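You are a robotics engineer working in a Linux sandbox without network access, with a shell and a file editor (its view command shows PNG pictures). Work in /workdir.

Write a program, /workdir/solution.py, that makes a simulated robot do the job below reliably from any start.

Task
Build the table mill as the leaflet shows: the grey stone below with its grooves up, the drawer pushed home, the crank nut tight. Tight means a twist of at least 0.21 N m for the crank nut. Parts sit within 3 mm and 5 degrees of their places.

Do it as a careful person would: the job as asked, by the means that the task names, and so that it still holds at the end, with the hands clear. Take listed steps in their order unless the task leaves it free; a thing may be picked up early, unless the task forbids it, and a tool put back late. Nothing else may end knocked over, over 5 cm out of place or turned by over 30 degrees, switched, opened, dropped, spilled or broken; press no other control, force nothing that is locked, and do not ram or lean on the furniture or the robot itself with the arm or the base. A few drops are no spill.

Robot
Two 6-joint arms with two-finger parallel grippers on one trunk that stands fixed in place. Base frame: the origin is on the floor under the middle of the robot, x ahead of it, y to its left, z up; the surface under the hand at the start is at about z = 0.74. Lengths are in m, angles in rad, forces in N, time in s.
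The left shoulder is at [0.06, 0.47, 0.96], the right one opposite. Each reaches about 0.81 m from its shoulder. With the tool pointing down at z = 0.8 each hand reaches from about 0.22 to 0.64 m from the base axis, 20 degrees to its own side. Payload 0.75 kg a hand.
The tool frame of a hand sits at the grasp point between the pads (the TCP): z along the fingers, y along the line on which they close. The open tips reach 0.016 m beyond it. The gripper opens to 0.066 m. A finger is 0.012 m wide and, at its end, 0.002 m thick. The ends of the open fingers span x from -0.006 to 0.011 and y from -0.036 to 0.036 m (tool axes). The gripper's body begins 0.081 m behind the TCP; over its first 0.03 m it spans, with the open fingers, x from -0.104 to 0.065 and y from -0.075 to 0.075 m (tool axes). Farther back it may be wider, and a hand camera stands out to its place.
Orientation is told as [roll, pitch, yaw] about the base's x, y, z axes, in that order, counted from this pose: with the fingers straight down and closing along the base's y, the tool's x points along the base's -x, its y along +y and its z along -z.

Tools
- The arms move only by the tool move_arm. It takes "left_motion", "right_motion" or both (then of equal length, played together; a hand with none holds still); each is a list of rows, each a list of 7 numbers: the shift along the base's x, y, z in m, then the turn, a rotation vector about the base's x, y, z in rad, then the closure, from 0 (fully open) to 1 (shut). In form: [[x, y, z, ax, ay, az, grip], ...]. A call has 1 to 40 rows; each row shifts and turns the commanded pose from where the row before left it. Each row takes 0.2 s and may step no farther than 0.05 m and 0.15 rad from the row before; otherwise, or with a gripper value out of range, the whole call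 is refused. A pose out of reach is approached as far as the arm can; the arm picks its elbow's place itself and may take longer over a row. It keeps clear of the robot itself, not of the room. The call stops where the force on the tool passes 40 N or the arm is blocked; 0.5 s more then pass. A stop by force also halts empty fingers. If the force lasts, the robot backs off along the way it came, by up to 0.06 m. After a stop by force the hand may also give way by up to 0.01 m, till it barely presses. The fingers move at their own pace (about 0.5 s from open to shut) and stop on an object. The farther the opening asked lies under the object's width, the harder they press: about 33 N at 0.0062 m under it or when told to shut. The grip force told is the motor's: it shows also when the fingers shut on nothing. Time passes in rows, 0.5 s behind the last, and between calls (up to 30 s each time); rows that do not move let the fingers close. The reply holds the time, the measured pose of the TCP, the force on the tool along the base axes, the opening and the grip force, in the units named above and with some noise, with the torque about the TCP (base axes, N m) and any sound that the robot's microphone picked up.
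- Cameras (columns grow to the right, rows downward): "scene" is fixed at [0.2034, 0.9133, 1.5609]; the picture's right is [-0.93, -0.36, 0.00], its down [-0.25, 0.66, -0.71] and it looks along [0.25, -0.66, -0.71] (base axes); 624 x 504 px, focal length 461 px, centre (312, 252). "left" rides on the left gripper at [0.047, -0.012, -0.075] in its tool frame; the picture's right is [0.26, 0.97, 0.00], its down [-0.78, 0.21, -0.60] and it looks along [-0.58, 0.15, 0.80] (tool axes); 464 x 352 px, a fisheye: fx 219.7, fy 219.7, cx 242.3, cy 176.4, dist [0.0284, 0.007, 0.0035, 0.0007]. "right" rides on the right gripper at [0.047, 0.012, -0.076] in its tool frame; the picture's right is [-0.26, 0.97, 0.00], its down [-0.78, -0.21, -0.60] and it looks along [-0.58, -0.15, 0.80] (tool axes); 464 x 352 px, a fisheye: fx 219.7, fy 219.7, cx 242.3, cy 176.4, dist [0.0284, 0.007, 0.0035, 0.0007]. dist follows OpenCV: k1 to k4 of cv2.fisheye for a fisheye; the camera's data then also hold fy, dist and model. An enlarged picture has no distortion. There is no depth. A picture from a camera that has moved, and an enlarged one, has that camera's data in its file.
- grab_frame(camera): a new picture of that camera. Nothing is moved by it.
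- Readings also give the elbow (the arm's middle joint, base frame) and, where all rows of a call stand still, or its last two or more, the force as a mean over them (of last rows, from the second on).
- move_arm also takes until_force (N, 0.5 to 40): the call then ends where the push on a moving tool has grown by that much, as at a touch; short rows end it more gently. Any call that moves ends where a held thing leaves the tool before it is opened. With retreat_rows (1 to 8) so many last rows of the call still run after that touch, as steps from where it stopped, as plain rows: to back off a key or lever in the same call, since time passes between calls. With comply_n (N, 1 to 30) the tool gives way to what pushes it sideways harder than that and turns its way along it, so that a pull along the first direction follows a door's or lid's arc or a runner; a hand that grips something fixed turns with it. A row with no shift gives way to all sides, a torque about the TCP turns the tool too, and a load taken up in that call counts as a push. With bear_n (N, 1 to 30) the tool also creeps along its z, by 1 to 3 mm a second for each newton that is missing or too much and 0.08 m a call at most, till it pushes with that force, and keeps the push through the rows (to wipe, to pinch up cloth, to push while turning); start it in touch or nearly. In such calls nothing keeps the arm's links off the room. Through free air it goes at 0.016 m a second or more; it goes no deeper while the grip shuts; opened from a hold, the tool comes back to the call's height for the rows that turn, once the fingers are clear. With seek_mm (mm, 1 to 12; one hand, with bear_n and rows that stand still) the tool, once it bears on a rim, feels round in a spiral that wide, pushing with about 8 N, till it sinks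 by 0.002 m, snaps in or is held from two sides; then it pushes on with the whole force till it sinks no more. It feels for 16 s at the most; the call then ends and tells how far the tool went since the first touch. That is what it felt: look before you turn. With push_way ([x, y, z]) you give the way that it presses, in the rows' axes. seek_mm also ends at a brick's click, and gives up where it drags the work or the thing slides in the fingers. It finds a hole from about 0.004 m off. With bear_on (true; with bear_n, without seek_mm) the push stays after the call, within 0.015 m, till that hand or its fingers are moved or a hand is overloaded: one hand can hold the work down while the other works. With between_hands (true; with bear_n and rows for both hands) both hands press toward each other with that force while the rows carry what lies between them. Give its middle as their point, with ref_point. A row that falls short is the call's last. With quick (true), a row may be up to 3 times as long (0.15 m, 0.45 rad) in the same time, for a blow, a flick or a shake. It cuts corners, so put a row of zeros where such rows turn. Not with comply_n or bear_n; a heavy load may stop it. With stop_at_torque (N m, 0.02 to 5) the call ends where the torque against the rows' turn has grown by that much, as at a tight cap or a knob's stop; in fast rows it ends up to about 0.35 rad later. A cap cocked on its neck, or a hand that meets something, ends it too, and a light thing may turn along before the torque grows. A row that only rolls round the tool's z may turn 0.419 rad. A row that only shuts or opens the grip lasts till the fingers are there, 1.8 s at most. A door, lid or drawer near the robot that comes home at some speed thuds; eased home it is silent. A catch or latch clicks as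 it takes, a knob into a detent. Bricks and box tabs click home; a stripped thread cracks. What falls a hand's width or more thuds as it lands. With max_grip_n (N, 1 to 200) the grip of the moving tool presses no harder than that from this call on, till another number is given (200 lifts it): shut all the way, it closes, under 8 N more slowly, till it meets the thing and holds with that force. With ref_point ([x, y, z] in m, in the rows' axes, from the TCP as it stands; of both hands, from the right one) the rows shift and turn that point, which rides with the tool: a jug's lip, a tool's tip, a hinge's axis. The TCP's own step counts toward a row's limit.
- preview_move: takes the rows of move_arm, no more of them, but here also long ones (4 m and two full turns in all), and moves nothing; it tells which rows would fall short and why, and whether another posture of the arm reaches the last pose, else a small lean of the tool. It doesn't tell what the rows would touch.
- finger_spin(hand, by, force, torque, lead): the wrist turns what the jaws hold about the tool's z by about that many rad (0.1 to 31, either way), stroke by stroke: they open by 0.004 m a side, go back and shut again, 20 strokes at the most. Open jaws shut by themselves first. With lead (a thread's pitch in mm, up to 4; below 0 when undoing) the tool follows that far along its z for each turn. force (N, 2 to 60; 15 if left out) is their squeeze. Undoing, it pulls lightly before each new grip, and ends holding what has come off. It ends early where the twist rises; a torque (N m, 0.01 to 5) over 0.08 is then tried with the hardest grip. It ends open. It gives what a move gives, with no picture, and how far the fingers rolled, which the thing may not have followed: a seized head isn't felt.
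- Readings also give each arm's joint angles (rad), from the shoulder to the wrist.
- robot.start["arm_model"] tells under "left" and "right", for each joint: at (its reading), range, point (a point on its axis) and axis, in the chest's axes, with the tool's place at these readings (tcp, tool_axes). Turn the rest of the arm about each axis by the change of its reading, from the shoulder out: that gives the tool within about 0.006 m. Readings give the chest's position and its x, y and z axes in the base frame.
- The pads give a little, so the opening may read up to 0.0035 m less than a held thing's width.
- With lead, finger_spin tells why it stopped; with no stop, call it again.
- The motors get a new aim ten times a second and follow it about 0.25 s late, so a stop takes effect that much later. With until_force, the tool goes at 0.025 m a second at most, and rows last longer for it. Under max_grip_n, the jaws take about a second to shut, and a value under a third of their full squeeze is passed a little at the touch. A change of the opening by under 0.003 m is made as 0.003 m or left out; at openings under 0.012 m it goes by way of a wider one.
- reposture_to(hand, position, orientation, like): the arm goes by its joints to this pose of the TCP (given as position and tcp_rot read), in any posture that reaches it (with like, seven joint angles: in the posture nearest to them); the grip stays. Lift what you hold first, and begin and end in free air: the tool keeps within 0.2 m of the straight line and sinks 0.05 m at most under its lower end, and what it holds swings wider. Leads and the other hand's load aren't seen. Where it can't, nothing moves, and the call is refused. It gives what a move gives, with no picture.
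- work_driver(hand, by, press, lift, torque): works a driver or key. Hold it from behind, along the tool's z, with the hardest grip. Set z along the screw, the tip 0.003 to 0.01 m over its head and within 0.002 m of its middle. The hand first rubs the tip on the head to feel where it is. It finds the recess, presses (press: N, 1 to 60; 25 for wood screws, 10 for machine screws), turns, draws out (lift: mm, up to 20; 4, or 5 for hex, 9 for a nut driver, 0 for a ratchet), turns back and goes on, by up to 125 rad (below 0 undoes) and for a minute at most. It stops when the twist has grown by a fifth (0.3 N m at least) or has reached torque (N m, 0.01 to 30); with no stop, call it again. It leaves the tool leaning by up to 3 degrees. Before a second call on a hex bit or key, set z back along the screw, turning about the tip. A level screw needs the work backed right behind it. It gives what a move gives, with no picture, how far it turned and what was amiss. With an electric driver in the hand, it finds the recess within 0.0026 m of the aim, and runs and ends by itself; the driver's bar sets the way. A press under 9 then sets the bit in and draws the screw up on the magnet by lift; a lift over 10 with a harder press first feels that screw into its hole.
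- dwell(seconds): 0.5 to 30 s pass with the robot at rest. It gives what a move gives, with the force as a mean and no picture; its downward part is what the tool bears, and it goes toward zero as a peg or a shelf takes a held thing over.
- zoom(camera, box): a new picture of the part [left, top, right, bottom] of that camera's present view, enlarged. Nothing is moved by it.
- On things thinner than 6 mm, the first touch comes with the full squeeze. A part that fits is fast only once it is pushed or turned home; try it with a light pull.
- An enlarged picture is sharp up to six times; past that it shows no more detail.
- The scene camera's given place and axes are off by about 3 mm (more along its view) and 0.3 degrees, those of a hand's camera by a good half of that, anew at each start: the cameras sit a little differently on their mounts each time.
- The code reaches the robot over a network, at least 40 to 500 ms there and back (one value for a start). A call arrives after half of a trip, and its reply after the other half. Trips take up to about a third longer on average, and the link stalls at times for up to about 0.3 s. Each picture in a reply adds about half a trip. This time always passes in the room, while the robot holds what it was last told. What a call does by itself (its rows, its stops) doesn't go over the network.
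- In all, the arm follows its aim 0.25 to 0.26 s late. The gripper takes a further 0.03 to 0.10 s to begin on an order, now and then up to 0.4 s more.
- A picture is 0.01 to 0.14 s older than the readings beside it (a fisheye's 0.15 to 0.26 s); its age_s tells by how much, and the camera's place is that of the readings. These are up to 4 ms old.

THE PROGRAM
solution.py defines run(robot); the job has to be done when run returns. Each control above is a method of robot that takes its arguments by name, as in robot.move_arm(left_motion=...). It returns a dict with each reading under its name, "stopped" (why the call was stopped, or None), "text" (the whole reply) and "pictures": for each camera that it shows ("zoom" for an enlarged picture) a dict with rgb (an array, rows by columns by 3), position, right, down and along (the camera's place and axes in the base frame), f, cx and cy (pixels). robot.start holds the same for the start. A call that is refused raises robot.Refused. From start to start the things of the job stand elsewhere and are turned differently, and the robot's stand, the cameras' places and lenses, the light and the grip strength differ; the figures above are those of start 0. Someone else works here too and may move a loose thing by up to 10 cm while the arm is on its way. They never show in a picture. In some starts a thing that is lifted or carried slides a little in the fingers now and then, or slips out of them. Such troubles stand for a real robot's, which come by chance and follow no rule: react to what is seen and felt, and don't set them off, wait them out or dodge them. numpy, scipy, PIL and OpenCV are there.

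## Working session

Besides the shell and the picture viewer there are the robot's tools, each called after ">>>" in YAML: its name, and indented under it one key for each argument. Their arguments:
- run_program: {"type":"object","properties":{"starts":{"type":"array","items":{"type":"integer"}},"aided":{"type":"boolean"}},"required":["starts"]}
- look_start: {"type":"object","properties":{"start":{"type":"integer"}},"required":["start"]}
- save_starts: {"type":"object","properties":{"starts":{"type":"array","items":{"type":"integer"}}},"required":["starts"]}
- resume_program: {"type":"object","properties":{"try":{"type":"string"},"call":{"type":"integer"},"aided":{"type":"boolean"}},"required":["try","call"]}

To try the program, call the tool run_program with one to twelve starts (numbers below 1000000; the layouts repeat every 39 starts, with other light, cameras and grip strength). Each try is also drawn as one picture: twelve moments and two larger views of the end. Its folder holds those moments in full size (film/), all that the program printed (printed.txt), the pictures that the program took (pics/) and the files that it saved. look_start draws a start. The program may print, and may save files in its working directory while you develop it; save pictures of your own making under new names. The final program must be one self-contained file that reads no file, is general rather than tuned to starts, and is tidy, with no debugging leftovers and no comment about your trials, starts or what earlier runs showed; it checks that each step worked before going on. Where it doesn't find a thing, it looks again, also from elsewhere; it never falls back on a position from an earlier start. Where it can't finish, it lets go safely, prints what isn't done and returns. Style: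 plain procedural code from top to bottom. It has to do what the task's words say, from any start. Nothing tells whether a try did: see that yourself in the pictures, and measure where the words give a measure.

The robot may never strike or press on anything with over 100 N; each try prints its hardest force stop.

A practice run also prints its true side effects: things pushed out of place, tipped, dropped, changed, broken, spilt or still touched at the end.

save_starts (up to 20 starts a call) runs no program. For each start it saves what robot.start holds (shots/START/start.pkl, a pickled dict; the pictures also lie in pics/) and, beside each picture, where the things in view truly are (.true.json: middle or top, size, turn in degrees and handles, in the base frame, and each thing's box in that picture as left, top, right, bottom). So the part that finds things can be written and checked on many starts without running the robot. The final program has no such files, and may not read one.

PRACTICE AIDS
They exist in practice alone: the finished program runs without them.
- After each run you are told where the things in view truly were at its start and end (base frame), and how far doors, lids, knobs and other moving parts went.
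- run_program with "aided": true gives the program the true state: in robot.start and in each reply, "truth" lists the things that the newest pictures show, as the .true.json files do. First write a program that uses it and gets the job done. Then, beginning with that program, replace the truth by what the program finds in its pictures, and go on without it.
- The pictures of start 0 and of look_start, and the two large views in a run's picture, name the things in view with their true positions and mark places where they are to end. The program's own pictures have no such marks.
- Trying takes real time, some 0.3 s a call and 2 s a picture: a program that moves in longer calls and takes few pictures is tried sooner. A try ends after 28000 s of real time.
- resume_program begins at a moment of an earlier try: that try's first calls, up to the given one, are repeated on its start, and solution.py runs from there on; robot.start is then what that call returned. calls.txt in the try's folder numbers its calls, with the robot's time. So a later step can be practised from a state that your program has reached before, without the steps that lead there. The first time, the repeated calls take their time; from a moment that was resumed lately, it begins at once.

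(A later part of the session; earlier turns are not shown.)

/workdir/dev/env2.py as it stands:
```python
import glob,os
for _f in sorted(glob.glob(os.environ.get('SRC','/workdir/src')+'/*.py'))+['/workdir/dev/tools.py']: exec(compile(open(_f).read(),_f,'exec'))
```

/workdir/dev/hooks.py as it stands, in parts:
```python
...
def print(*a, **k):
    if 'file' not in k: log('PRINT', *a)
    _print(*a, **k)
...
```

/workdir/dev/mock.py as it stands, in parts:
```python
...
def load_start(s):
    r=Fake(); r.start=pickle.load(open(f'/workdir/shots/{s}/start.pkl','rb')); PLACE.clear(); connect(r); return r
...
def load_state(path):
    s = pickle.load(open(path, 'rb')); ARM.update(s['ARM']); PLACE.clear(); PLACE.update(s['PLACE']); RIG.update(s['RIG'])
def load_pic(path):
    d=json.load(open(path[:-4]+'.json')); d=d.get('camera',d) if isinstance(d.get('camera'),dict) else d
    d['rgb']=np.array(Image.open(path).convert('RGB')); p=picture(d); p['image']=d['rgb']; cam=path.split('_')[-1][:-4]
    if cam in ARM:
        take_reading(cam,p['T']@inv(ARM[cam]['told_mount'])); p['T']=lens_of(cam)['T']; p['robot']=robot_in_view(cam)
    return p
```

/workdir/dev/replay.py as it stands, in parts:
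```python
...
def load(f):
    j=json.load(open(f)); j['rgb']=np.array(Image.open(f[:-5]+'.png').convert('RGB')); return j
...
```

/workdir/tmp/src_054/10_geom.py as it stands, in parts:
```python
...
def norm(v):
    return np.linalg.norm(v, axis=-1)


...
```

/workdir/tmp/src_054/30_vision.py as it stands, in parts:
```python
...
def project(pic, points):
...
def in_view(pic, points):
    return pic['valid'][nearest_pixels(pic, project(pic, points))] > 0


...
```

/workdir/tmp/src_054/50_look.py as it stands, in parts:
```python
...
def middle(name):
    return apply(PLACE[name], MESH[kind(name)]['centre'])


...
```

View /workdir/runs/060_start3/film.png

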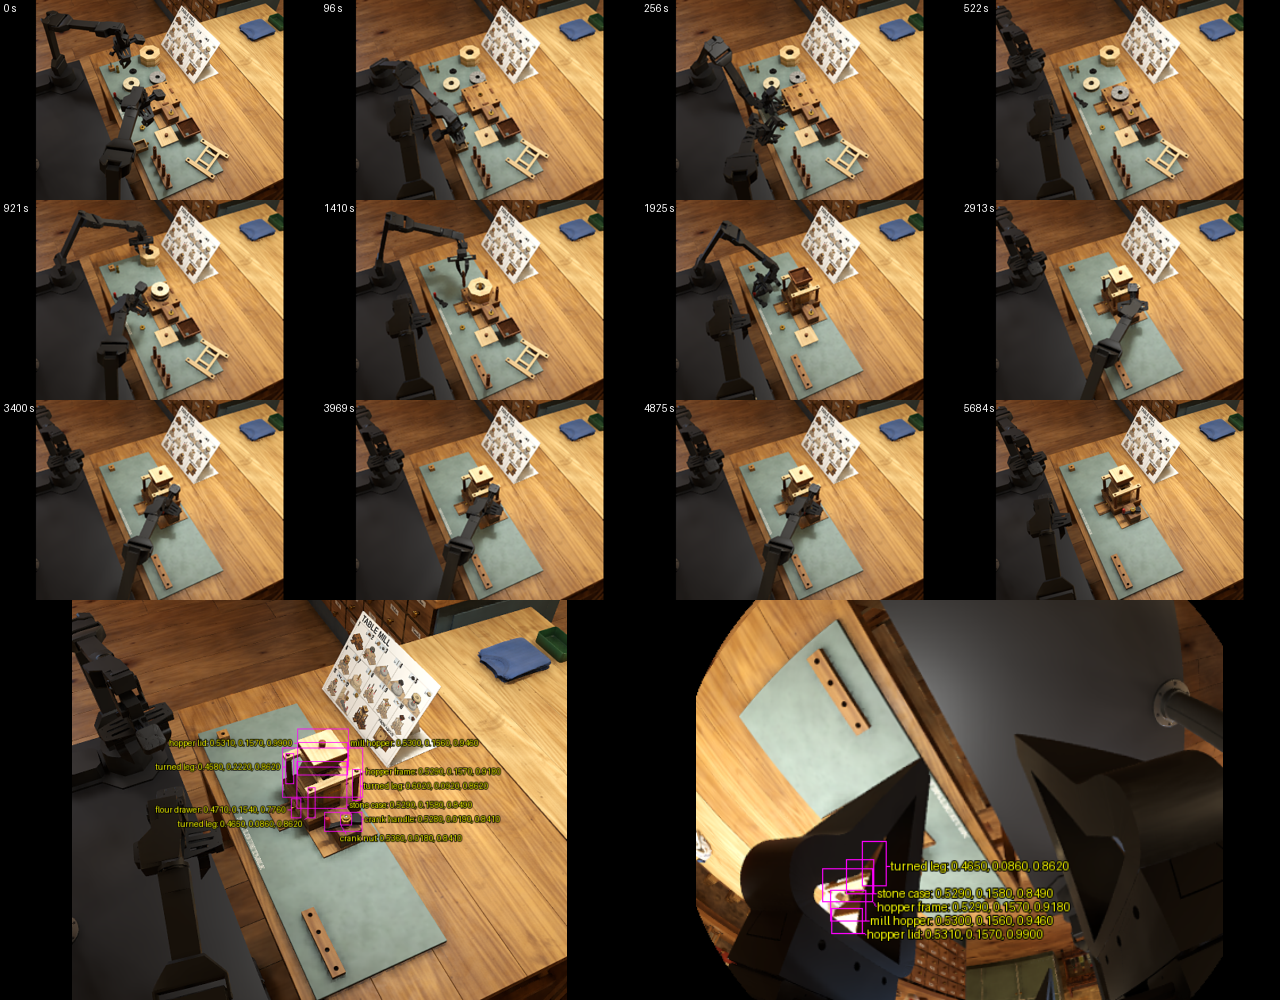

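```bash
cd /workdir && sed -n 1490,1730p runs/060_start3/log.txt | grep -v calibrate | cut -c1-170
```

```text
[1559 2209 422]   settle (2) right [0.9 0.9 2.8 21 -9.3 -22.4]
[1561 2209 424]   measure nut True score 0.43 r:0.41/134 l:0.47/82 moved [0 -0.1 0 -8.7 10.8 -4.7]
[1561 2209 424]   OFF nut [-0.7 -1.5 -1.8 -17.1 32.5] yaw 1.0 right
[1562 2213 424]   relax (1) right [-9.1 -7 1.2]
[1563 2214 424]   set_opening (1) right 36.2 -> 36.0
[1566 2218 424]   slide (3) right left 0.7 [-0.3 0.8 1 17.6 -20.4 -2.1] [0.6 0.4 -4.6]
[1568 2221 424]   slide (2) right left -0.3 [0.8 0.6 0 9.4 -14.7 3.7] [12.1 11.3 -0.6]
[1570 2221 426]   measure nut True score 0.57 r:0.57/85 l:0.57/94 moved [-0.2 0.4 -13 31.1 -7.9 21.5]
[1570 2221 426]   OFF nut [-0.7 -0.5 -13 7.2 8.6] yaw 2.3 free
[1571 2221 426]  check_base 0.70/700 [-0.1 -0.1 -0.6]
[1572 2221 426] > tighten
[1572 2221 427]  plan_strokes (0) right tilt 32 az 68 camz -0.53
[1573 2226 427]  travel (1) right [0 0.9 -2.9 -5.1 0.8 4]
[1574 2226 427]  check_base 0.70/700 [0 0 -0.1]
[1575 2226 428]  measure nut True score 0.57 r:0.57/92 moved [0 -0.2 0.2 0 0 -15.7]
[1575 2226 428]  OFF nut [-0.6 -0.7 -12.9 0 0] yaw 1.4 free
[1575 2226 428]  measure crank True score 0.56 r:0.56/218 moved [0.1 0 0 0 0 -2.2]
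[1575 2226 428]  OFF crank [-0.2 -0.9 0.5 -3.4 1.8] yaw 0.3 free
[1577 2230 428]  settle (2) right [-0.4 0.8 1.7 -6.1 14 0.1]
[1578 2232 428]  settle (1) right [-0.2 0.5 2.8 -0.1 5.2 -1.5]
[1579 2232 428]  check_base 0.70/700 [0 0 0]
[1580 2232 428]  measure nut True score 0.58 r:0.58/108 moved [-0.2 0 0.1 0 0 58.4]
[1580 2232 428]  OFF nut [-0.7 -0.7 -12.8 0 0] yaw 4.7 free
[1580 2232 429]  measure crank True score 0.50 r:0.50/273 moved [0 -0.1 0 0 0 1.5]
[1580 2232 429]  OFF crank [-0.2 -1 0.5 -3.4 1.8] yaw 0.3 free
[1582 2236 429]  slide (2) right left 0.2 [0.6 0.6 0 0.9 5 0.1] [-13.4 -10.8 0.8]
[1582 2236 429]  settle (0) right [0.6 0.6 0 0.9 5 0.1]
[1583 2238 429]  set_opening (1) right 0.0 -> 25.6
[1584 2241 429]  swing 8 az 24 TZ 0.11 w 25.6 g 8.2 [-2.2 -0.8 26.9] [-10.4 -12.5 1.1]
[1585 2242 429]  set_opening (1) right 38.0 -> 37.6
[1586 2244 429]  swing 8 az 67 TZ -0.12 w 37.6 g 0.0 [-1.2 -2.6 23.6] [-13.1 -10.3 0.7]
[1587 2244 429]  check_base 0.70/700 [0 0 0.3]
[1588 2244 429]  measure nut True score 0.53 r:0.53/116 moved [0.1 -0.1 0.2 0 0 306.7]
[1588 2244 429]  OFF nut [-0.6 -0.8 -12.6 0 0] yaw 22.3 free
[1588 2244 429]  measure crank True score 0.50 r:0.50/300 moved [0 0.1 0 0 0 2.7]
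[1588 2244 430]  OFF crank [-0.2 -0.9 0.5 -3.4 1.8] yaw 0.5 free
[1589 2248 430]  set_opening (1) right 0.0 -> 28.8
[1590 2250 430]  swing 8 az 24 TZ 0.13 w 25.6 g 5.9 [-4.4 -1.5 24.1] [-10.7 -12.9 1.2]
[1591 2252 430]  set_opening (1) right 38.0 -> 37.6
[1592 2254 430]  swing 8 az 68 TZ -0.14 w 37.6 g 0.1 [0 -4.3 25.7] [-13.2 -10.7 0.8]
[1593 2256 430]  set_opening (1) right 0.0 -> 28.0
[1594 2258 430]  swing 8 az 24 TZ 0.08 w 25.6 g 6.9 [-2.6 -1.1 25] [-7.9 -10.4 -0.1]
[1595 2260 430]  set_opening (1) right 38.0 -> 37.6
[1596 2262 430]  swing 8 az 68 TZ -0.18 w 37.6 g 0.2 [-0.7 -4 25] [-13.6 -10.9 0.6]
[1597 2264 430]  set_opening (1) right 0.0 -> 28.8
[1598 2267 430]  REPLY stopped in row 10 (right hand): the held thing left the tool; the commanded pose is now the measured one ['stopped in row 10 (right hand): the held
[1599 2268 430]  set_opening (1) right 38.0 -> 37.6
[1600 2271 430]  swing 8 az 70 TZ -0.08 w 37.6 g 0.0 [-0.9 -0.2 35.6] [-12.8 -9.9 0.6]
[1601 2274 430]  REPLY stopped in row 1 (right hand): the held thing left the tool; the commanded pose is now the measured one ['stopped in row 1 (right hand): the held t
[1601 2274 430]  set_opening (1) right 0.0 -> 16.4
[1602 2276 430]  swing 8 az 21 TZ 0.11 w 16.4 g 5.1 [0 1.2 37] [-8.2 -10.1 3.8]
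[1603 2278 430]  set_opening (1) right 38.0 -> 37.2
[1604 2280 430]  swing 8 az 68 TZ -0.03 w 37.6 g 0.7 [-3.9 2.2 30.7] [-12.8 -10.1 0.5]
[1605 2280 430]  check_base 0.71/700 [0 0 0]
[1606 2280 430]  measure nut True score 0.51 r:0.51/121 moved [0.3 0.5 0.4 0 0 268.2]
[1606 2280 430]  OFF nut [-0.3 -0.3 -12.2 0 0] yaw -22.3 free
[1606 2280 431]  measure crank True score 0.45 r:0.45/300 moved [0.1 0.6 0 0 0 -72.4]
[1606 2280 431]  OFF crank [0.5 -0.4 0.5 -3.3 1.9] yaw -3.6 free
[1607 2285 431]  swing 8 az 21 TZ 0.13 w 37.6 g 0.0 [-6 -3 26.9] [-10.7 -12.9 0.3]
[1608 2286 431]  set_opening (1) right 0.0 -> 28.0
[1609 2289 431]  swing 8 az 68 TZ -0.14 w 25.2 g 33.7 [-1.8 -3.4 26.1] [-18.1 -16.3 1.9]
[1610 2290 431]  set_opening (1) right 38.0 -> 38.4
[1611 2290 431]  check_base 0.72/700 [0 0.1 0.8]
[1612 2290 432]  measure nut True score 0.61 r:0.61/120 moved [0.4 -0.1 -0.1 0 0 495.2]
[1612 2290 432]  OFF nut [0.1 -0.4 -12.3 0 0] yaw 6.1 free
[1612 2290 432]  measure crank True score 0.44 r:0.44/300 moved [0.2 -0.1 0 0 0 -10.6]
[1612 2290 432]  OFF crank [0.8 -0.5 0.5 -3.3 1.9] yaw -4.3 free
[1613 2294 432]  swing 8 az 22 TZ 0.14 w 38.4 g 0.2 [-4.2 -3.5 26.5] [-10.8 -13 0.8]
[1614 2295 432]  set_opening (1) right 0.0 -> 28.4
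[1615 2298 432]  swing 8 az 68 TZ -0.11 w 25.2 g 33.1 [-1.6 -2.2 26.2] [-15.2 -12.8 0.5]
[1616 2299 432]  set_opening (1) right 38.0 -> 38.0
[1617 2299 432]  check_base 0.70/700 [0.1 0 0.2]
[1618 2299 433]  measure nut True score 0.58 r:0.58/119 moved [0.1 0 -0.1 0 0 23.5]
[1618 2299 433]  OFF nut [0.1 -0.3 -12.4 0 0] yaw 7.4 free
[1618 2299 433]  measure crank True score 0.43 r:0.43/300 moved [0 -0.1 0 0 0 -1.7]
[1618 2299 433]  OFF crank [0.8 -0.6 0.5 -3.3 1.9] yaw -4.4 free
[1619 2303 433]  swing 8 az 21 TZ 0.11 w 38.0 g 0.0 [-5 -5.1 24.3] [-10.6 -12.4 0.9]
[1620 2304 433]  set_opening (1) right 0.0 -> 25.2
[1621 2307 433]  swing 8 az 68 TZ -0.2 w 25.2 g 33.0 [-1.1 -5.1 24.1] [-18.6 -16.4 1.1]
[1622 2308 434]  set_opening (1) right 38.0 -> 38.4
[1623 2308 434]  check_base 0.70/700 [1.1 1.3 10.7]
[1624 2308 434]  measure nut True score 0.56 r:0.56/116 moved [0.1 0.2 0.1 0 0 -6.4]
[1624 2308 434]  OFF nut [0.3 -0.2 -12.4 0 0] yaw 7.0 free
[1624 2308 435]  measure crank True score 0.45 r:0.45/300 moved [-0.2 -0.1 0 0 0 2.8]
[1624 2308 435]  OFF crank [0.6 -0.6 0.5 -3.3 1.9] yaw -4.2 free
[1625 2311 435]  set_opening (1) right 38.0 -> 38.4
[1626 2312 435]  set_opening (1) right 38.0 -> 38.4
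[1629 2316 435]  slide (3) right left 5.2 [1.8 0.8 5.8 17.7 -21.3 -6.1] [0.4 -0.2 -4.1]
[1631 2319 435]  slide (2) right left -2.7 [-1.5 -1.4 -3.1 6.9 -10.8 2.5] [14.9 11.7 -1.5]
[1631 2319 435] > turn_crank
[1632 2325 436]  travel (1) right [-0.3 -1.3 -5.6 -11.1 3.6 4.4]
[1633 2325 436]  measure crank True score 0.65 r:0.65/206 moved [0.1 -0.1 -0.4 2.2 -1.4 8.3]
[1633 2325 436]  OFF crank [0.7 -0.7 0.1 -1 0.5] yaw -3.7 free
[1634 2327 436]  settle (1) right [0.5 0 0.2 -4.8 1.9 3]
[1636 2330 436]  slide (2) right left -0.5 [0 0.3 0.6 13 -13 4.2] [-8.5 -9.4 1.1]
[1637 2330 436]  measure crank True score 0.64 r:0.64/248 moved [0.2 0.3 -0.2 2.3 -0.3 1.5]
[1637 2330 436]  OFF crank [0.9 -0.3 0 1.3 0.2] yaw -3.6 free
[1637 2330 436]  settle (0) right [0.9 0.5 -1.5 14.9 -12.1 5.9]
[1640 2334 436]  slide (3) right left 0.0 [-0.1 -0.4 -0.1 15.4 -12 -2.2] [-6.3 -5.7 2.1]
[1640 2334 436]  settle (0) right [-0.1 -0.4 -0.1 15.4 -12 -2.2]
[1641 2335 436]  set_opening (1) right 0.0 -> 15.2
[1645 2340 436]  settle (4) right [0 0.9 0 0.9 2.4 8]
[1646 2340 436]  check_base 0.73/700 [0 0 0.2]
[1647 2341 436]  relax (1) right [8.2 8.7 -4.1]
[1648 2342 436]  set_opening (1) right 29.6 -> 30.0
[1651 2346 436]  slide (3) right left -0.1 [-0.8 0.3 -0.4 14.2 -9.5 6] [0.1 1.2 -4.4]
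[1653 2349 436]  slide (2) right left -1.1 [-0.2 0.2 -1.2 3.2 1.7 6] [9.6 9.8 -1.6]
[1654 2349 437]  measure crank True score 0.64 r:0.64/218 moved [0.1 -0.4 -0.3 3.6 -0.1 -0.9]
[1654 2349 437]  OFF crank [0.1 -0.3 -0.2 3.6 -0.1] yaw -0.1 free
[1655 2354 437] travel (1) left [2.3 0.9 -3.4 8.1 3.1 2.5]
[1656 2359 437] travel (1) right [0.8 -1.6 -1.6 -0.7 -0.7 2.3]
[1657 2359 437] > tighten
[1657 2359 438]  plan_strokes (0) right tilt 32 az 72 camz -0.53
[1658 2366 438]  travel (1) right [-0.6 0.2 -1.5 -2.6 2.3 -2.4]
[1659 2366 438]  check_base 0.70/700 [0 0 0]
[1660 2366 438]  measure nut True score 0.59 r:0.59/91 moved [-0.8 -0.4 -0.9 0 0 55.2]
[1660 2366 438]  OFF nut [-0.5 -0.6 -13.3 0 0] yaw 10.2 free
[1660 2366 438]  measure crank True score 0.54 r:0.54/211 moved [-0.2 0.1 0 0 0 -12.8]
[1660 2366 438]  OFF crank [0 -0.2 -0.2 3.6 -0.1] yaw -0.8 free
[1661 2369 438]  settle (1) right [2.4 -0.2 0.9 -3 10.4 -0.1]
[1662 2370 438]  settle (1) right [0.3 1.2 -1.7 -1.2 5.1 1.5]
[1663 2370 439]  check_base 0.71/700 [0 0 -0.1]
[1664 2370 439]  measure nut True score 0.62 r:0.62/101 moved [-0.3 -0.2 0.4 0 0 17.8]
[1664 2370 439]  OFF nut [-0.8 -0.8 -13 0 0] yaw 11.2 free
[1664 2370 439]  measure crank True score 0.51 r:0.51/256 moved [0 0.1 0 0 0 2.2]
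[1664 2370 439]  OFF crank [0 -0.1 -0.2 3.6 -0.1] yaw -0.7 free
[1667 2375 439]  slide (3) right left -0.1 [-0.2 0.8 0.6 -2.4 5.4 -1.5] [-14.9 -11.4 1.4]
[1667 2375 439]  settle (0) right [-0.2 0.8 0.6 -2.4 5.4 -1.5]
[1668 2378 439]  set_opening (1) right 0.0 -> 25.6
[1669 2380 439]  swing 8 az 29 TZ 0.08 w 25.6 g 6.6 [-2.3 -1.1 26.1] [-10.4 -12.3 0.5]
[1670 2381 439]  set_opening (1) right 38.0 -> 37.6
[1671 2384 439]  swing 8 az 73 TZ -0.12 w 37.6 g 0.2 [-0.4 -3.8 24.1] [-13.8 -10.8 0.5]
[1672 2384 439]  check_base 0.71/700 [0 0 0]
[1673 2384 440]  measure nut True score 0.55 r:0.55/117 moved [0.1 -0.1 -0.2 0 0 325]
[1673 2384 440]  OFF nut [-0.6 -0.9 -13.1 0 0] yaw 29.8 free
[1673 2384 440]  measure crank True score 0.46 r:0.46/300 moved [0 0 0 0 0 0.4]
[1673 2384 440]  OFF crank [-0.1 0 -0.2 3.6 -0.1] yaw -0.6 free
[1674 2387 440]  set_opening (1) right 0.0 -> 28.0
[1675 2390 440]  swing 8 az 29 TZ 0.07 w 25.6 g 6.6 [-2.8 -1.3 23.2] [-10.9 -12.8 0.1]
[1676 2391 440]  set_opening (1) right 38.0 -> 37.6
[1677 2394 440]  swing 8 az 73 TZ -0.13 w 37.6 g 0.0 [-1.7 -3.5 24] [-14.2 -10.8 1.1]
[1678 2396 440]  set_opening (1) right 0.0 -> 25.6
[1679 2399 440]  swing 8 az 29 TZ 0.1 w 25.6 g 7.1 [-3.6 -1.9 24.3] [-11.2 -12.6 -0.1]
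[1680 2400 440]  set_opening (1) right 38.0 -> 37.6
[1681 2402 440]  swing 8 az 73 TZ -0.14 w 37.6 g 0.1 [-2.8 -3.3 25.6] [-14.2 -11.1 0.8]
[1682 2404 440]  set_opening (1) right 0.0 -> 25.6
[1683 2407 440]  swing 8 az 29 TZ 0.13 w 25.6 g 8.3 [-2.8 -0.7 25.9] [-11.5 -13.8 0.3]
[1684 2408 440]  set_opening (1) right 38.0 -> 37.6
[1685 2410 440]  swing 8 az 72 TZ -0.14 w 37.6 g 0.1 [-1.3 -3.7 25.6] [-14.2 -10.9 0.9]
[1686 2412 440]  set_opening (1) right 0.0 -> 25.6
[1687 2415 440]  swing 8 az 29 TZ 0.11 w 25.6 g 7.4 [-3.4 -1.7 27.8] [-8.5 -10.5 -0.3]
[1688 2416 440]  set_opening (1) right 38.0 -> 37.6
[1689 2419 440]  swing 8 az 72 TZ -0.15 w 37.6 g 0.1 [0.4 -2.9 27.2] [-14.1 -11.1 0.7]
[1690 2419 440]  check_base 0.71/700 [0.1 0.1 0.5]
[1691 2419 441]  measure nut True score 0.43 r:0.43/116 moved [0.4 -0.2 0.4 0 0 -42.3]
[1691 2419 441]  OFF nut [-0.2 -1.1 -12.7 0 0] yaw 27.4 free
[1691 2419 442]  measure crank False score 0.09 r:0.09/300 moved [0 0 0 0 0 0]
[1691 2419 442]  OFF crank [-0.1 0 -0.2 3.6 -0.1] yaw -0.6 free
[1692 2424 442]  set_opening (1) right 0.0 -> 28.8
[1693 2426 442]  swing 8 az 28 TZ 0.06 w 25.6 g 5.9 [-2.9 -1.2 26.7] [-7.8 -9.3 -0.1]
[1694 2427 442]  set_opening (1) right 38.0 -> 37.6
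[1695 2430 442]  swing 8 az 72 TZ -0.13 w 37.6 g 0.1 [0.1 -2.5 26.9] [-14.2 -10.8 0.7]
[1696 2432 442]  set_opening (1) right 0.0 -> 28.8
[1697 2435 442]  swing 8 az 29 TZ 0.11 w 25.6 g 6.5 [-3.3 -1.1 25.7] [-9 -10.8 0.2]
[1698 2436 442]  set_opening (1) right 38.0 -> 37.6
[1699 2439 442]  swing 8 az 72 TZ -0.2 w 37.6 g 0.1 [0.1 -3.3 24.4] [-13.9 -11.2 0.5]
[1700 2440 442]  set_opening (1) right 0.0 -> 28.4
[1701 2442 442]  REPLY stopped in row 3 (right hand): the held thing left the tool; the commanded pose is now the measured one ['stopped in row 3 (right hand): the held t
[1702 2443 442]  set_opening (1) right 38.0 -> 37.6
[1703 2446 442]  swing 8 az 73 TZ -0.11 w 37.6 g 0.1 [0.4 -0.7 32.3] [-14.2 -10.7 0.1]
[1704 2448 442]  set_opening (1) right 0.0 -> 25.6
[1705 2451 442]  swing 8 az 27 TZ 0.12 w 25.6 g 6.9 [-2.3 -0.1 32.8] [-6.7 -8.7 -0.2]
[1706 2452 442]  set_opening (1) right 38.0 -> 37.6
[1707 2455 442]  swing 8 az 74 TZ -0.1 w 37.6 g 0.1 [-1.9 -0.6 29.9] [-13.7 -10.7 0.2]
[1708 2455 442]  check_base 0.72/700 [0 -0.1 -0.1]
[1709 2455 443]  measure nut True score 0.54 r:0.54/116 moved [-0.6 0.6 0 0 0 39.8]
[1709 2455 443]  OFF nut [-0.8 -0.6 -12.8 0 0] yaw 29.7 free
[1709 2455 443]  measure crank False score 0.09 r:0.09/300 moved [0 0 0 0 0 0]
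[1709 2455 443]  OFF crank [-0.1 0 -0.2 3.6 -0.1] yaw -0.6 free
[1710 2458 443]  set_opening (1) right 0.0 -> 28.8
[1711 2460 443]  swing 8 az 26 TZ 0.09 w 25.6 g 6.9 [-2.7 -1.5 30.3] [-8.8 -9.7 -0.2]
[1712 2462 443]  set_opening (1) right 38.0 -> 37.6
[1713 2464 443]  swing 8 az 74 TZ -0.05 w 37.6 g 0.1 [-2.2 -0.5 28.8] [-13.9 -10.4 0.5]
[1714 2464 443]  check_base 0.72/700 [0 0 0]
[1715 2464 444]  measure nut True score 0.56 r:0.56/117 moved [0.2 -0.3 -0.4 0 0 -16.5]
[1715 2464 444]  OFF nut [-0.6 -0.8 -13.2 0 0] yaw 28.8 free
[1715 2464 445]  measure crank False score 0.10 r:0.10/300 moved [0 0 0 0 0 0]
[1715 2464 445]  OFF crank [-0.1 0 -0.2 3.6 -0.1] yaw -0.6 free
[1716 2467 445]  settle (1) right [0.7 1.3 1.4 5.4 -2.1 -5.4]
[1717 2468 445]  set_opening (1) right 0.0 -> 28.0
[1718 2470 445]  swing 2 az 69 TZ 0.13 w 25.2 g 32.8 [-1.1 -2.8 24.9] [14.8 11.3 -1]
[1719 2471 445]  swing 2 az 64 TZ 0.16 w 25.2 g 33.1 [-1.3 -2.8 24.8] [13.7 10.8 -0.9]
[1720 2473 445]  swing 2 az 60 TZ 0.12 w 25.2 g 32.2 [-1.6 -3.2 25.1] [14.5 12.1 -1.2]
[1721 2474 445]  swing 2 az 56 TZ 0.09 w 25.2 g 33.5 [-1.8 -3 25.3] [14.3 11.8 -1.6]
[1722 2476 445]  swing 2 az 52 TZ 0.13 w 25.2 g 32.5 [-2.2 -3 24.5] [14.2 12 -1.8]
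[1723 2477 445]  swing 2 az 47 TZ 0.03 w 25.2 g 33.0 [-2.8 -3.1 24.7] [3.3 2.9 -2.4]
[1724 2479 445]  swing 2 az 43 TZ 0.07 w 25.2 g 33.1 [-3.4 -2.2 25.1] [8.4 7.6 -2.4]
[1725 2480 445]  swing 2 az 38 TZ 0.06 w 25.2 g 33.1 [-3.4 -1.9 25.5] [-7.4 -8.4 0.2]
[1726 2482 445]  swing 2 az 34 TZ 0.12 w 25.2 g 33.1 [-3.4 -2.1 25.8] [-9.6 -10.6 -0.1]
[1727 2483 445]  swing 2 az 30 TZ 0.09 w 25.2 g 32.7 [-3.5 -1.9 25.8] [-9.8 -11.8 -0.1]
[1728 2485 445]  swing 2 az 26 TZ 0.1 w 25.2 g 33.2 [-3.6 -1.8 26] [-9.9 -12.1 0.1]
[1729 2486 445]  set_opening (1) right 38.0 -> 38.0
[1730 2486 445]  check_base 0.68/684 [-0.1 -0.1 -0.3]
[1731 2489 445]  swing 8 az 73 TZ -0.1 w 38.0 g 0.1 [0 -0.5 29.6] [-14.1 -10.8 0.7]
[1732 2489 445]  check_base 0.71/700 [0 0.1 0.4]
[1733 2489 446]  measure nut True score 0.57 r:0.57/117 moved [0.2 -0.1 0.1 0 0 16.4]
[1733 2489 446]  OFF nut [-0.4 -1 -13.1 0 0] yaw 29.7 free
[1733 2489 446]  measure crank False score 0.08 r:0.08/300 moved [0 0 0 0 0 0]
[1733 2489 446]  OFF crank [-0.1 0 -0.2 3.6 -0.1] yaw -0.6 free
[1734 2492 446]  settle (1) right [0.4 -1.4 -0.4 0.8 2.2 -3.1]
[1735 2493 446]  set_opening (1) right 0.0 -> 28.0
[1736 2495 446]  swing 2 az 69 TZ 0.05 w 28.0 g 32.6 [-1.3 -1.7 26.2] [10.4 8 -1.1]
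[1737 2496 446]  swing 2 az 65 TZ 0.12 w 28.0 g 32.8 [-0.8 -2 26.3] [14.7 11.5 -0.6]
[1738 2498 446]  swing 2 az 60 TZ 0.13 w 28.0 g 33.1 [-1.5 -1.3 26.3] [13 10.2 -0.5]
[1739 2499 446]  swing 2 az 56 TZ 0.1 w 28.0 g 32.8 [-2 -1.8 26.4] [13.1 11.3 -0.8]
[1740 2501 446]  swing 2 az 52 TZ 0.09 w 28.0 g 32.7 [-2 -1.1 26.4] [9.4 7.5 -0.6]
[1741 2502 446]  swing 2 az 48 TZ 0.07 w 28.0 g 33.0 [-2.2 -0.8 26.4] [13.3 11.3 -0.6]
[1742 2504 446]  swing 2 az 43 TZ 0.04 w 28.0 g 32.9 [-2.8 -0.9 26.4] [12.9 11.6 -0.8]
[1743 2505 446]  swing 2 az 39 TZ 0.11 w 25.2 g 32.6 [-3.2 -1.5 26.6] [-8.4 -9.2 0.5]
[1744 2507 446]  swing 2 az 35 TZ 0.1 w 25.2 g 33.0 [-3.3 -1.3 26.7] [-8.2 -9.2 0.1]
```

```bash
cd /workdir && sed -n 243,420p runs/060_start3/log.txt | grep -E "finds|POSE|Setback|spindle" | cut -c1-190; sed -n 1429,1490p runs/060_start3/log.txt | grep -E "nut" | cut -c1-170; ls runs/060_start3/dbg | grep -E "^1[45][0-9][0-9]_nut" | tr '\n' ' '
```

```text
[257 366 60]  DROPPED spindle [334.3 432.8 848.7]
[257 366 60]  ! Setback dropped
[270 376 63]  finds spindle False 0.37@[333. 433.] 0.26@[244. 377.] 0.25@[242. 361.] 0.25@[242. 330.] 0.22@[245. 394.]
[275 391 64]  finds spindle False 0.37@[333. 433.] 0.30@[244. 376.] 0.24@[246. 395.] 0.18@[346. 513.] 0.18@[346. 513.]
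[275 391 69]  finds spindle False 0.37@[333. 433.] 0.30@[244. 376.] 0.24@[246. 395.] 0.18@[346. 513.] 0.18@[346. 513.]
[280 403 71]  finds spindle False 0.25@[245. 360.] 0.22@[243. 329.] 0.19@[232. 264.] 0.11@[338. 434.] 0.10@[367. 342.]
[280 403 76]  finds spindle False 0.34@[248. 358.] 0.25@[245. 360.] 0.22@[243. 329.] 0.19@[232. 264.] 0.11@[338. 434.]
[285 417 78]  finds spindle False 0.03@[600. 615.] 0.03@[725. 505.] 0.03@[610. 466.] 0.02@[614. 620.] 0.02@[532. 396.]
[285 417 84]  finds spindle False 0.15@[541. 510.] 0.15@[541. 510.] 0.15@[547. 448.] 0.14@[541. 510.] 0.14@[541. 510.]
[290 432 86]  finds spindle False 0.07@[557. 171.] 0.07@[557. 171.] -0.00@[549. 375.] -0.01@[649. 272.] -0.02@[538. 359.]
[290 432 92]  finds spindle False 0.21@[551. 135.] 0.18@[552. 136.] 0.07@[557. 171.] 0.07@[557. 171.] -0.00@[549. 375.]
[295 449 94]  finds spindle False 0.10@[289. 41.] 0.10@[285. 52.] 0.10@[287. 9.] 0.08@[290. 51.] 0.05@[286. 75.]
[295 449 100]  finds spindle False 0.34@[408. -75.] 0.33@[408. -74.] 0.32@[408. -73.] 0.32@[408. -72.] 0.27@[ 436. -134.]
[300 467 102]  finds spindle False 0.02@[520. -75.] 0.02@[651. 57.] 0.02@[521. -74.] 0.02@[692. -62.] -0.04@[ 506. -150.]
[300 467 109]  finds spindle False 0.14@[ 534. -170.] 0.02@[520. -75.] 0.02@[651. 57.] 0.02@[521. -74.] 0.02@[692. -62.]
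[305 484 111]  finds spindle False 0.05@[ 255. -173.] 0.05@[ 255. -173.] -0.03@[ 400. -390.] -0.05@[ 480. -304.] -0.06@[ 474. -364.]
[305 484 119]  finds spindle False 0.31@[ 496. -281.] 0.31@[ 497. -281.] 0.29@[ 500. -288.] 0.29@[ 494. -277.] 0.28@[ 500. -288.]
[310 498 120]  finds spindle False 0.07@[ 684. -221.] 0.05@[ 711. -225.] 0.02@[ 680. -343.] -0.02@[ 575. -277.] -0.02@[ 556. -275.]
[310 498 126]  finds spindle False 0.37@[ 554. -301.] 0.32@[ 502. -291.] 0.30@[ 501. -289.] 0.26@[ 505. -294.] 0.22@[ 541. -299.]
[310 498 126]  finds spindle True 0.37@[ 554. -301.] 0.37@[333. 433.] 0.37@[333. 433.] 0.34@[408. -75.] 0.34@[248. 358.]
[310 498 126] > mount spindle
[312 498 126]  POSE spindle [539 -273.1 757] down [-1 0 0]
[312 498 127]  plan_fetching (0) spindle inf None
[312 498 127]  ! Setback no hand can get at the spindle
[312 498 127] PRINT Trying anew: no hand can get at the spindle.
[325 520 131]  finds spindle False 0.36@[333. 433.] 0.26@[243. 372.] 0.24@[244. 377.] 0.24@[242. 329.] 0.23@[245. 356.]
[330 535 132]  finds spindle False 0.36@[333. 433.] 0.29@[244. 379.] 0.24@[246. 393.] 0.18@[346. 513.] 0.17@[346. 513.]
[330 535 137]  finds spindle False 0.36@[333. 433.] 0.29@[244. 379.] 0.24@[246. 393.] 0.18@[346. 513.] 0.17@[346. 513.]
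[335 546 138]  finds spindle False 0.22@[245. 358.] 0.21@[243. 328.] 0.21@[243. 374.] 0.13@[337. 437.] 0.12@[251. 330.]
[335 546 144]  finds spindle False 0.22@[245. 358.] 0.21@[243. 328.] 0.21@[243. 374.] 0.13@[337. 437.] 0.12@[251. 330.]
[340 563 145]  finds spindle False 0.06@[603. 620.] 0.06@[551. 620.] 0.04@[596. 623.] 0.03@[546. 529.] 0.00@[624. 493.]
[340 563 151]  finds spindle False 0.22@[598. 605.] 0.21@[597. 608.] 0.17@[598. 606.] 0.06@[603. 620.] 0.06@[551. 620.]
[345 576 152]  finds spindle False 0.16@[545. 150.] 0.12@[337. 437.] 0.09@[497. 113.] 0.05@[505. 233.] 0.01@[522. 150.]
[345 576 159]  finds spindle False 0.16@[545. 150.] 0.12@[337. 437.] 0.09@[497. 113.] 0.05@[505. 233.] 0.01@[522. 150.]
[350 592 161]  finds spindle False 0.13@[286. 44.] 0.09@[253. -20.] 0.06@[285. 52.] 0.05@[337. 437.] 0.02@[284. 13.]
[350 592 167]  finds spindle False 0.30@[408. -87.] 0.30@[408. -89.] 0.28@[409. -86.] 0.27@[409. -70.] 0.26@[408. -90.]
[355 605 168]  finds spindle False 0.06@[337. 437.] -0.00@[540. 77.] -0.00@[516. -76.] -0.01@[613. -40.] -0.03@[499. 52.]
[355 605 173]  finds spindle False 0.06@[337. 437.] -0.00@[540. 77.] -0.00@[516. -76.] -0.01@[613. -40.] -0.03@[499. 52.]
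[360 618 174]  finds spindle False 0.09@[ 261. -255.] 0.09@[ 252. -263.] 0.09@[ 252. -263.] 0.08@[ 253. -239.] 0.05@[ 249. -221.]
[360 618 181]  finds spindle False 0.36@[ 500. -288.] 0.34@[ 500. -288.] 0.19@[ 481. -275.] 0.09@[ 261. -255.] 0.09@[ 252. -263.]
[365 631 182]  finds spindle False 0.08@[ 668. -210.] 0.02@[ 638. -213.] 0.00@[ 555. -284.] -0.00@[ 550. -294.] -0.01@[ 675. -325.]
[365 631 187]  finds spindle False 0.30@[ 554. -303.] 0.29@[ 553. -301.] 0.28@[ 558. -308.] 0.28@[ 555. -301.] 0.24@[ 506. -299.]
[365 631 187]  finds spindle True 0.36@[ 500. -288.] 0.36@[333. 433.] 0.36@[333. 433.] 0.34@[ 500. -288.] 0.30@[408. -87.]
[365 631 187] > mount spindle
[367 631 187]  POSE spindle [484.8 -259.4 757.9] down [-1 0 0]
[367 631 189]  plan_fetching (0) spindle inf None
[367 631 189]  ! Setback no hand can get at the spindle
[367 631 189] PRINT Trying anew: no hand can get at the spindle.
[380 653 193]  finds spindle False 0.35@[333. 433.] 0.27@[242. 329.] 0.25@[242. 361.] 0.25@[244. 377.] 0.20@[245. 394.]
[385 668 194]  finds spindle False 0.46@[333. 433.] 0.46@[333. 433.] 0.25@[244. 377.] 0.22@[356. 504.] 0.20@[357. 504.]
[385 668 198]  finds spindle True 0.46@[333. 433.] 0.46@[333. 433.] 0.25@[244. 377.] 0.22@[356. 504.] 0.20@[357. 504.]
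[385 668 198]  finds spindle True 0.46@[333. 433.] 0.46@[333. 433.] 0.35@[333. 433.] 0.27@[242. 329.] 0.25@[242. 361.]
[385 668 198] > mount spindle
[387 668 198]  POSE spindle [332.9 432.8 752] down [0 0 -1]
[387 668 199]  plan_fetching (0) spindle 1.4 left tilt 23 camz 0.39 w 9.8 at [5 2.9 61.4]
[1486 2106 399]  DROPPED nut [362 13.3 847.8]
[1499 2115 405]  finds nut False 0.41@[380. -33.] 0.39@[380. -33.] 0.39@[380. -34.] 0.15@[289. 154.] 0.15@[286. 122.]
[1504 2130 407]  finds nut True 0.45@[380. -33.] 0.43@[380. -33.] 0.42@[380. -33.] 0.41@[380. -33.] 0.30@[382. -27.]
[1504 2130 407]  finds nut True 0.45@[380. -33.] 0.43@[380. -33.] 0.42@[380. -33.] 0.41@[380. -33.] 0.30@[382. -27.]
[1504 2130 407]  finds nut True 0.45@[380. -33.] 0.43@[380. -33.] 0.42@[380. -33.] 0.41@[380. -33.] 0.41@[380. -33.]
[1504 2130 407] > mount nut
[1506 2130 407]  POSE nut [380 -32.7 752] down [0 0 -1]
[1506 2130 407]  plan_fetching (0) nut 3.0 right tilt 37 camz -0.61 w 27.0 at [-4.7 0 23.2]
[1506 2130 407]  > take nut 0.045
[1508 2136 408]   measure nut True score 0.52 r:0.52/93 moved [0.9 3.1 -6.2 -25.6 36.6 4.7]
[1512 2142 408]   measure nut True score 0.45 r:0.45/110 moved [-0.2 0.3 0 -0.9 -0.9 -17]
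[1529 2163 410]   measure nut True score 0.48 r:0.48/132 moved [-0.3 -0.5 1.9 12.6 -19.7 22.2]
[1533 2174 414]   measure nut True score 0.43 r:0.38/130 l:0.49/107 moved [-0.2 0 -0.3 -3.9 8.8 12.4]
[1533 2174 414]   OFF nut [-0.2 -1.9 43.8 3.5 6.8] yaw 1.0 right
[1538 2181 417]   measure nut True score 0.39 r:0.36/132 l:0.44/103 moved [0.1 0 0 4.7 1.8 5.3]
[1538 2181 417]   OFF nut [0.3 -0.7 19.9 5.3 1.8] yaw 0.4 right
[1551 2196 419]   measure nut True score 0.43 r:0.37/135 l:0.51/102 moved [0 -0.3 0.1 -15.9 -1.6 9.7]
[1551 2196 419]   OFF nut [-0.3 -1.1 -0.1 -3.9 -12.1] yaw 0.5 right
[1556 2202 422]   measure nut True score 0.44 r:0.37/135 l:0.53/94 moved [0 0 0 -2.5 3.4 0.2]
[1556 2202 422]   OFF nut [-0.4 -1.3 -0.7 -12.6 3] yaw 1.1 right
1508_nut_right.jpg 1512_nut_right.jpg 1529_nut_right.jpg 1533_nut_left.jpg 1533_nut_right.jpg 1538_nut_left.jpg 1538_nut_right.jpg 1551_nut_left.jpg 1551_nut_right.jpg 1556_nut_left.jpg 1556_nut_right.jpg 1561_nut_left.jpg 1561_nut_right.jpg 
```

```bash
cd /workdir && export OMP_NUM_THREADS=1 OPENBLAS_NUM_THREADS=1 && cat > tmp/n4.py <<'EOF'
exec(open('/workdir/dev/mock.py').read())
import glob
d='runs/060_start3/'
print(sorted(glob.glob(d+'dbg/state_1[45]*')), sorted(glob.glob(d+'dbg/state_3*'))[:8])
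r=load_start(3); load_state(d+'dbg/state_1504.pkl')
fs=sorted(glob.glob(d+'pics/*.png'),key=lambda f:int(os.path.basename(f).split('_')[0]))
# find pictures that show the nut's spot
ims=[]; names=[]
for f in fs:
    n=int(os.path.basename(f).split('_')[0])
    if 1560<n<1900:
        j=json.load(open(f[:-4]+'.json')); names.append((n,os.path.basename(f)[4:-4],j.get('t')))
print(names[:5]); print(open(d+'calls.txt').read().split('\n')[1640:1645])
EOF
python3 tmp/n4.py; grep -nE "^[0-9]+" runs/060_start3/calls.txt | awk '{print}' | grep -E " 21[0-4][0-9]\." | cut -c1-100 | head -60
```

```text
['runs/060_start3/dbg/state_1404.pkl', 'runs/060_start3/dbg/state_1406.pkl', 'runs/060_start3/dbg/state_1427.pkl', 'runs/060_start3/dbg/state_1462.pkl', 'runs/060_start3/dbg/state_1464.pkl', 'runs/060_start3/dbg/state_1486.pkl', 'runs/060_start3/dbg/state_1504.pkl', 'runs/060_start3/dbg/state_1506.pkl', 'runs/060_start3/dbg/state_1529.pkl', 'runs/060_start3/dbg/state_157.pkl', 'runs/060_start3/dbg/state_1572.pkl'] ['runs/060_start3/dbg/state_310.pkl', 'runs/060_start3/dbg/state_312.pkl', 'runs/060_start3/dbg/state_3168.pkl', 'runs/060_start3/dbg/state_3181.pkl', 'runs/060_start3/dbg/state_33.pkl', 'runs/060_start3/dbg/state_3426.pkl', 'runs/060_start3/dbg/state_3439.pkl', 'runs/060_start3/dbg/state_35.pkl']
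[(1561, '_zoom', None), (1562, '_zoom', None), (1563, '_zoom', None), (1566, '_right', None), (1568, '_right', None)]
['1641 2335.3 s move_arm', '1642 2336.3 s move_arm', '1643 2337.4 s move_arm', '1644 2338.6 s move_arm', '1645 2339.6 s move_arm']
1482:1482 2100.5 s move_arm
1483:1483 2102.0 s move_arm
1484:1484 2103.1 s move_arm
1485:1485 2104.2 s move_arm
1486:1486 2105.8 s move_arm
1487:1487 2110.3 s move_arm
1488:1488 2115.3 s move_arm
1489:1489 2115.4 s zoom
1490:1490 2115.9 s zoom
1491:1491 2116.6 s zoom
1492:1492 2116.8 s zoom
1493:1493 2117.1 s zoom
1494:1494 2117.4 s zoom
1495:1495 2117.7 s zoom
1496:1496 2117.9 s zoom
1497:1497 2118.2 s zoom
1498:1498 2118.5 s zoom
1499:1499 2118.8 s zoom
1500:1500 2127.3 s move_arm
1501:1501 2128.4 s move_arm
1502:1502 2128.6 s grab_frame
1503:1503 2130.1 s move_arm
1504:1504 2130.3 s grab_frame
1505:1505 2132.2 s zoom
1506:1506 2132.5 s zoom
1507:1507 2136.5 s move_arm
1508:1508 2136.7 s grab_frame
1509:1509 2139.0 s move_arm
1510:1510 2140.5 s move_arm
1511:1511 2141.8 s move_arm
1512:1512 2142.0 s grab_frame
1513:1513 2143.9 s move_arm
1514:1514 2145.2 s move_arm
1515:1515 2146.3 s move_arm
1516:1516 2147.4 s move_arm
1517:1517 2148.4 s move_arm
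1518:1518 2149.6 s move_arm
```

```bash
cd /workdir && export OMP_NUM_THREADS=1 OPENBLAS_NUM_THREADS=1 && cat > tmp/cp.py <<'EOF'
import glob
def pic_files(d):
    fs=[f for f in sorted(glob.glob(d+'/pics/*.png'),key=lambda f:int(os.path.basename(f).split('_')[0])) if '/000_' not in f]
    calls=[int(l.split()[0]) for l in open(d+'/calls.txt') if l[0].isdigit() and l.split()[-1] in ('zoom','grab_frame')]
    print(len(fs),len(calls))
    return dict(zip(calls,fs))
EOF
cat > tmp/n4.py <<'EOF'
exec(open('/workdir/dev/mock.py').read()); exec(open('tmp/cp.py').read())
d='runs/060_start3'; F=pic_files(d)
r=load_start(3); load_state(d+'/dbg/state_1504.pkl')
ims=[]
for n in range(1490,1513):
    if n in F:
        p=load_pic(F[n]); c=middle('nut')
        if in_view(p,c):
            u=project(p,c); s=int(max(24,0.06*p['f']/norm(c-p['T'][:3,3]))); print(n,F[n],u.round(),s)
            ims.append(cv2.resize(cv2.getRectSubPix(p['image'],(s,s),(float(u[0]),float(u[1]))),(260,260),interpolation=cv2.INTER_CUBIC))
ims=ims[:12]; ims+= [ims[0]*0]*(12-len(ims))
Image.fromarray(np.vstack([np.hstack(ims[:6]),np.hstack(ims[6:])])).save('tmp/a.png')
EOF
python3 tmp/n4.py
```

```text
1114 1114
1491 runs/060_start3/pics/1555_zoom.png [204. 109.] 66
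1492 runs/060_start3/pics/1556_zoom.png [335. 250.] 72
1496 runs/060_start3/pics/1560_zoom.png [ 35. 367.] 75
1502 runs/060_start3/pics/1566_right.png [276. 212.] 36
1504 runs/060_start3/pics/1568_right.png [276. 213.] 36
1505 runs/060_start3/pics/1569_zoom.png [194. 209.] 55
1508 runs/060_start3/pics/1573_right.png [236.  79.] 94
1512 runs/060_start3/pics/1577_right.png [235. 121.] 119
```

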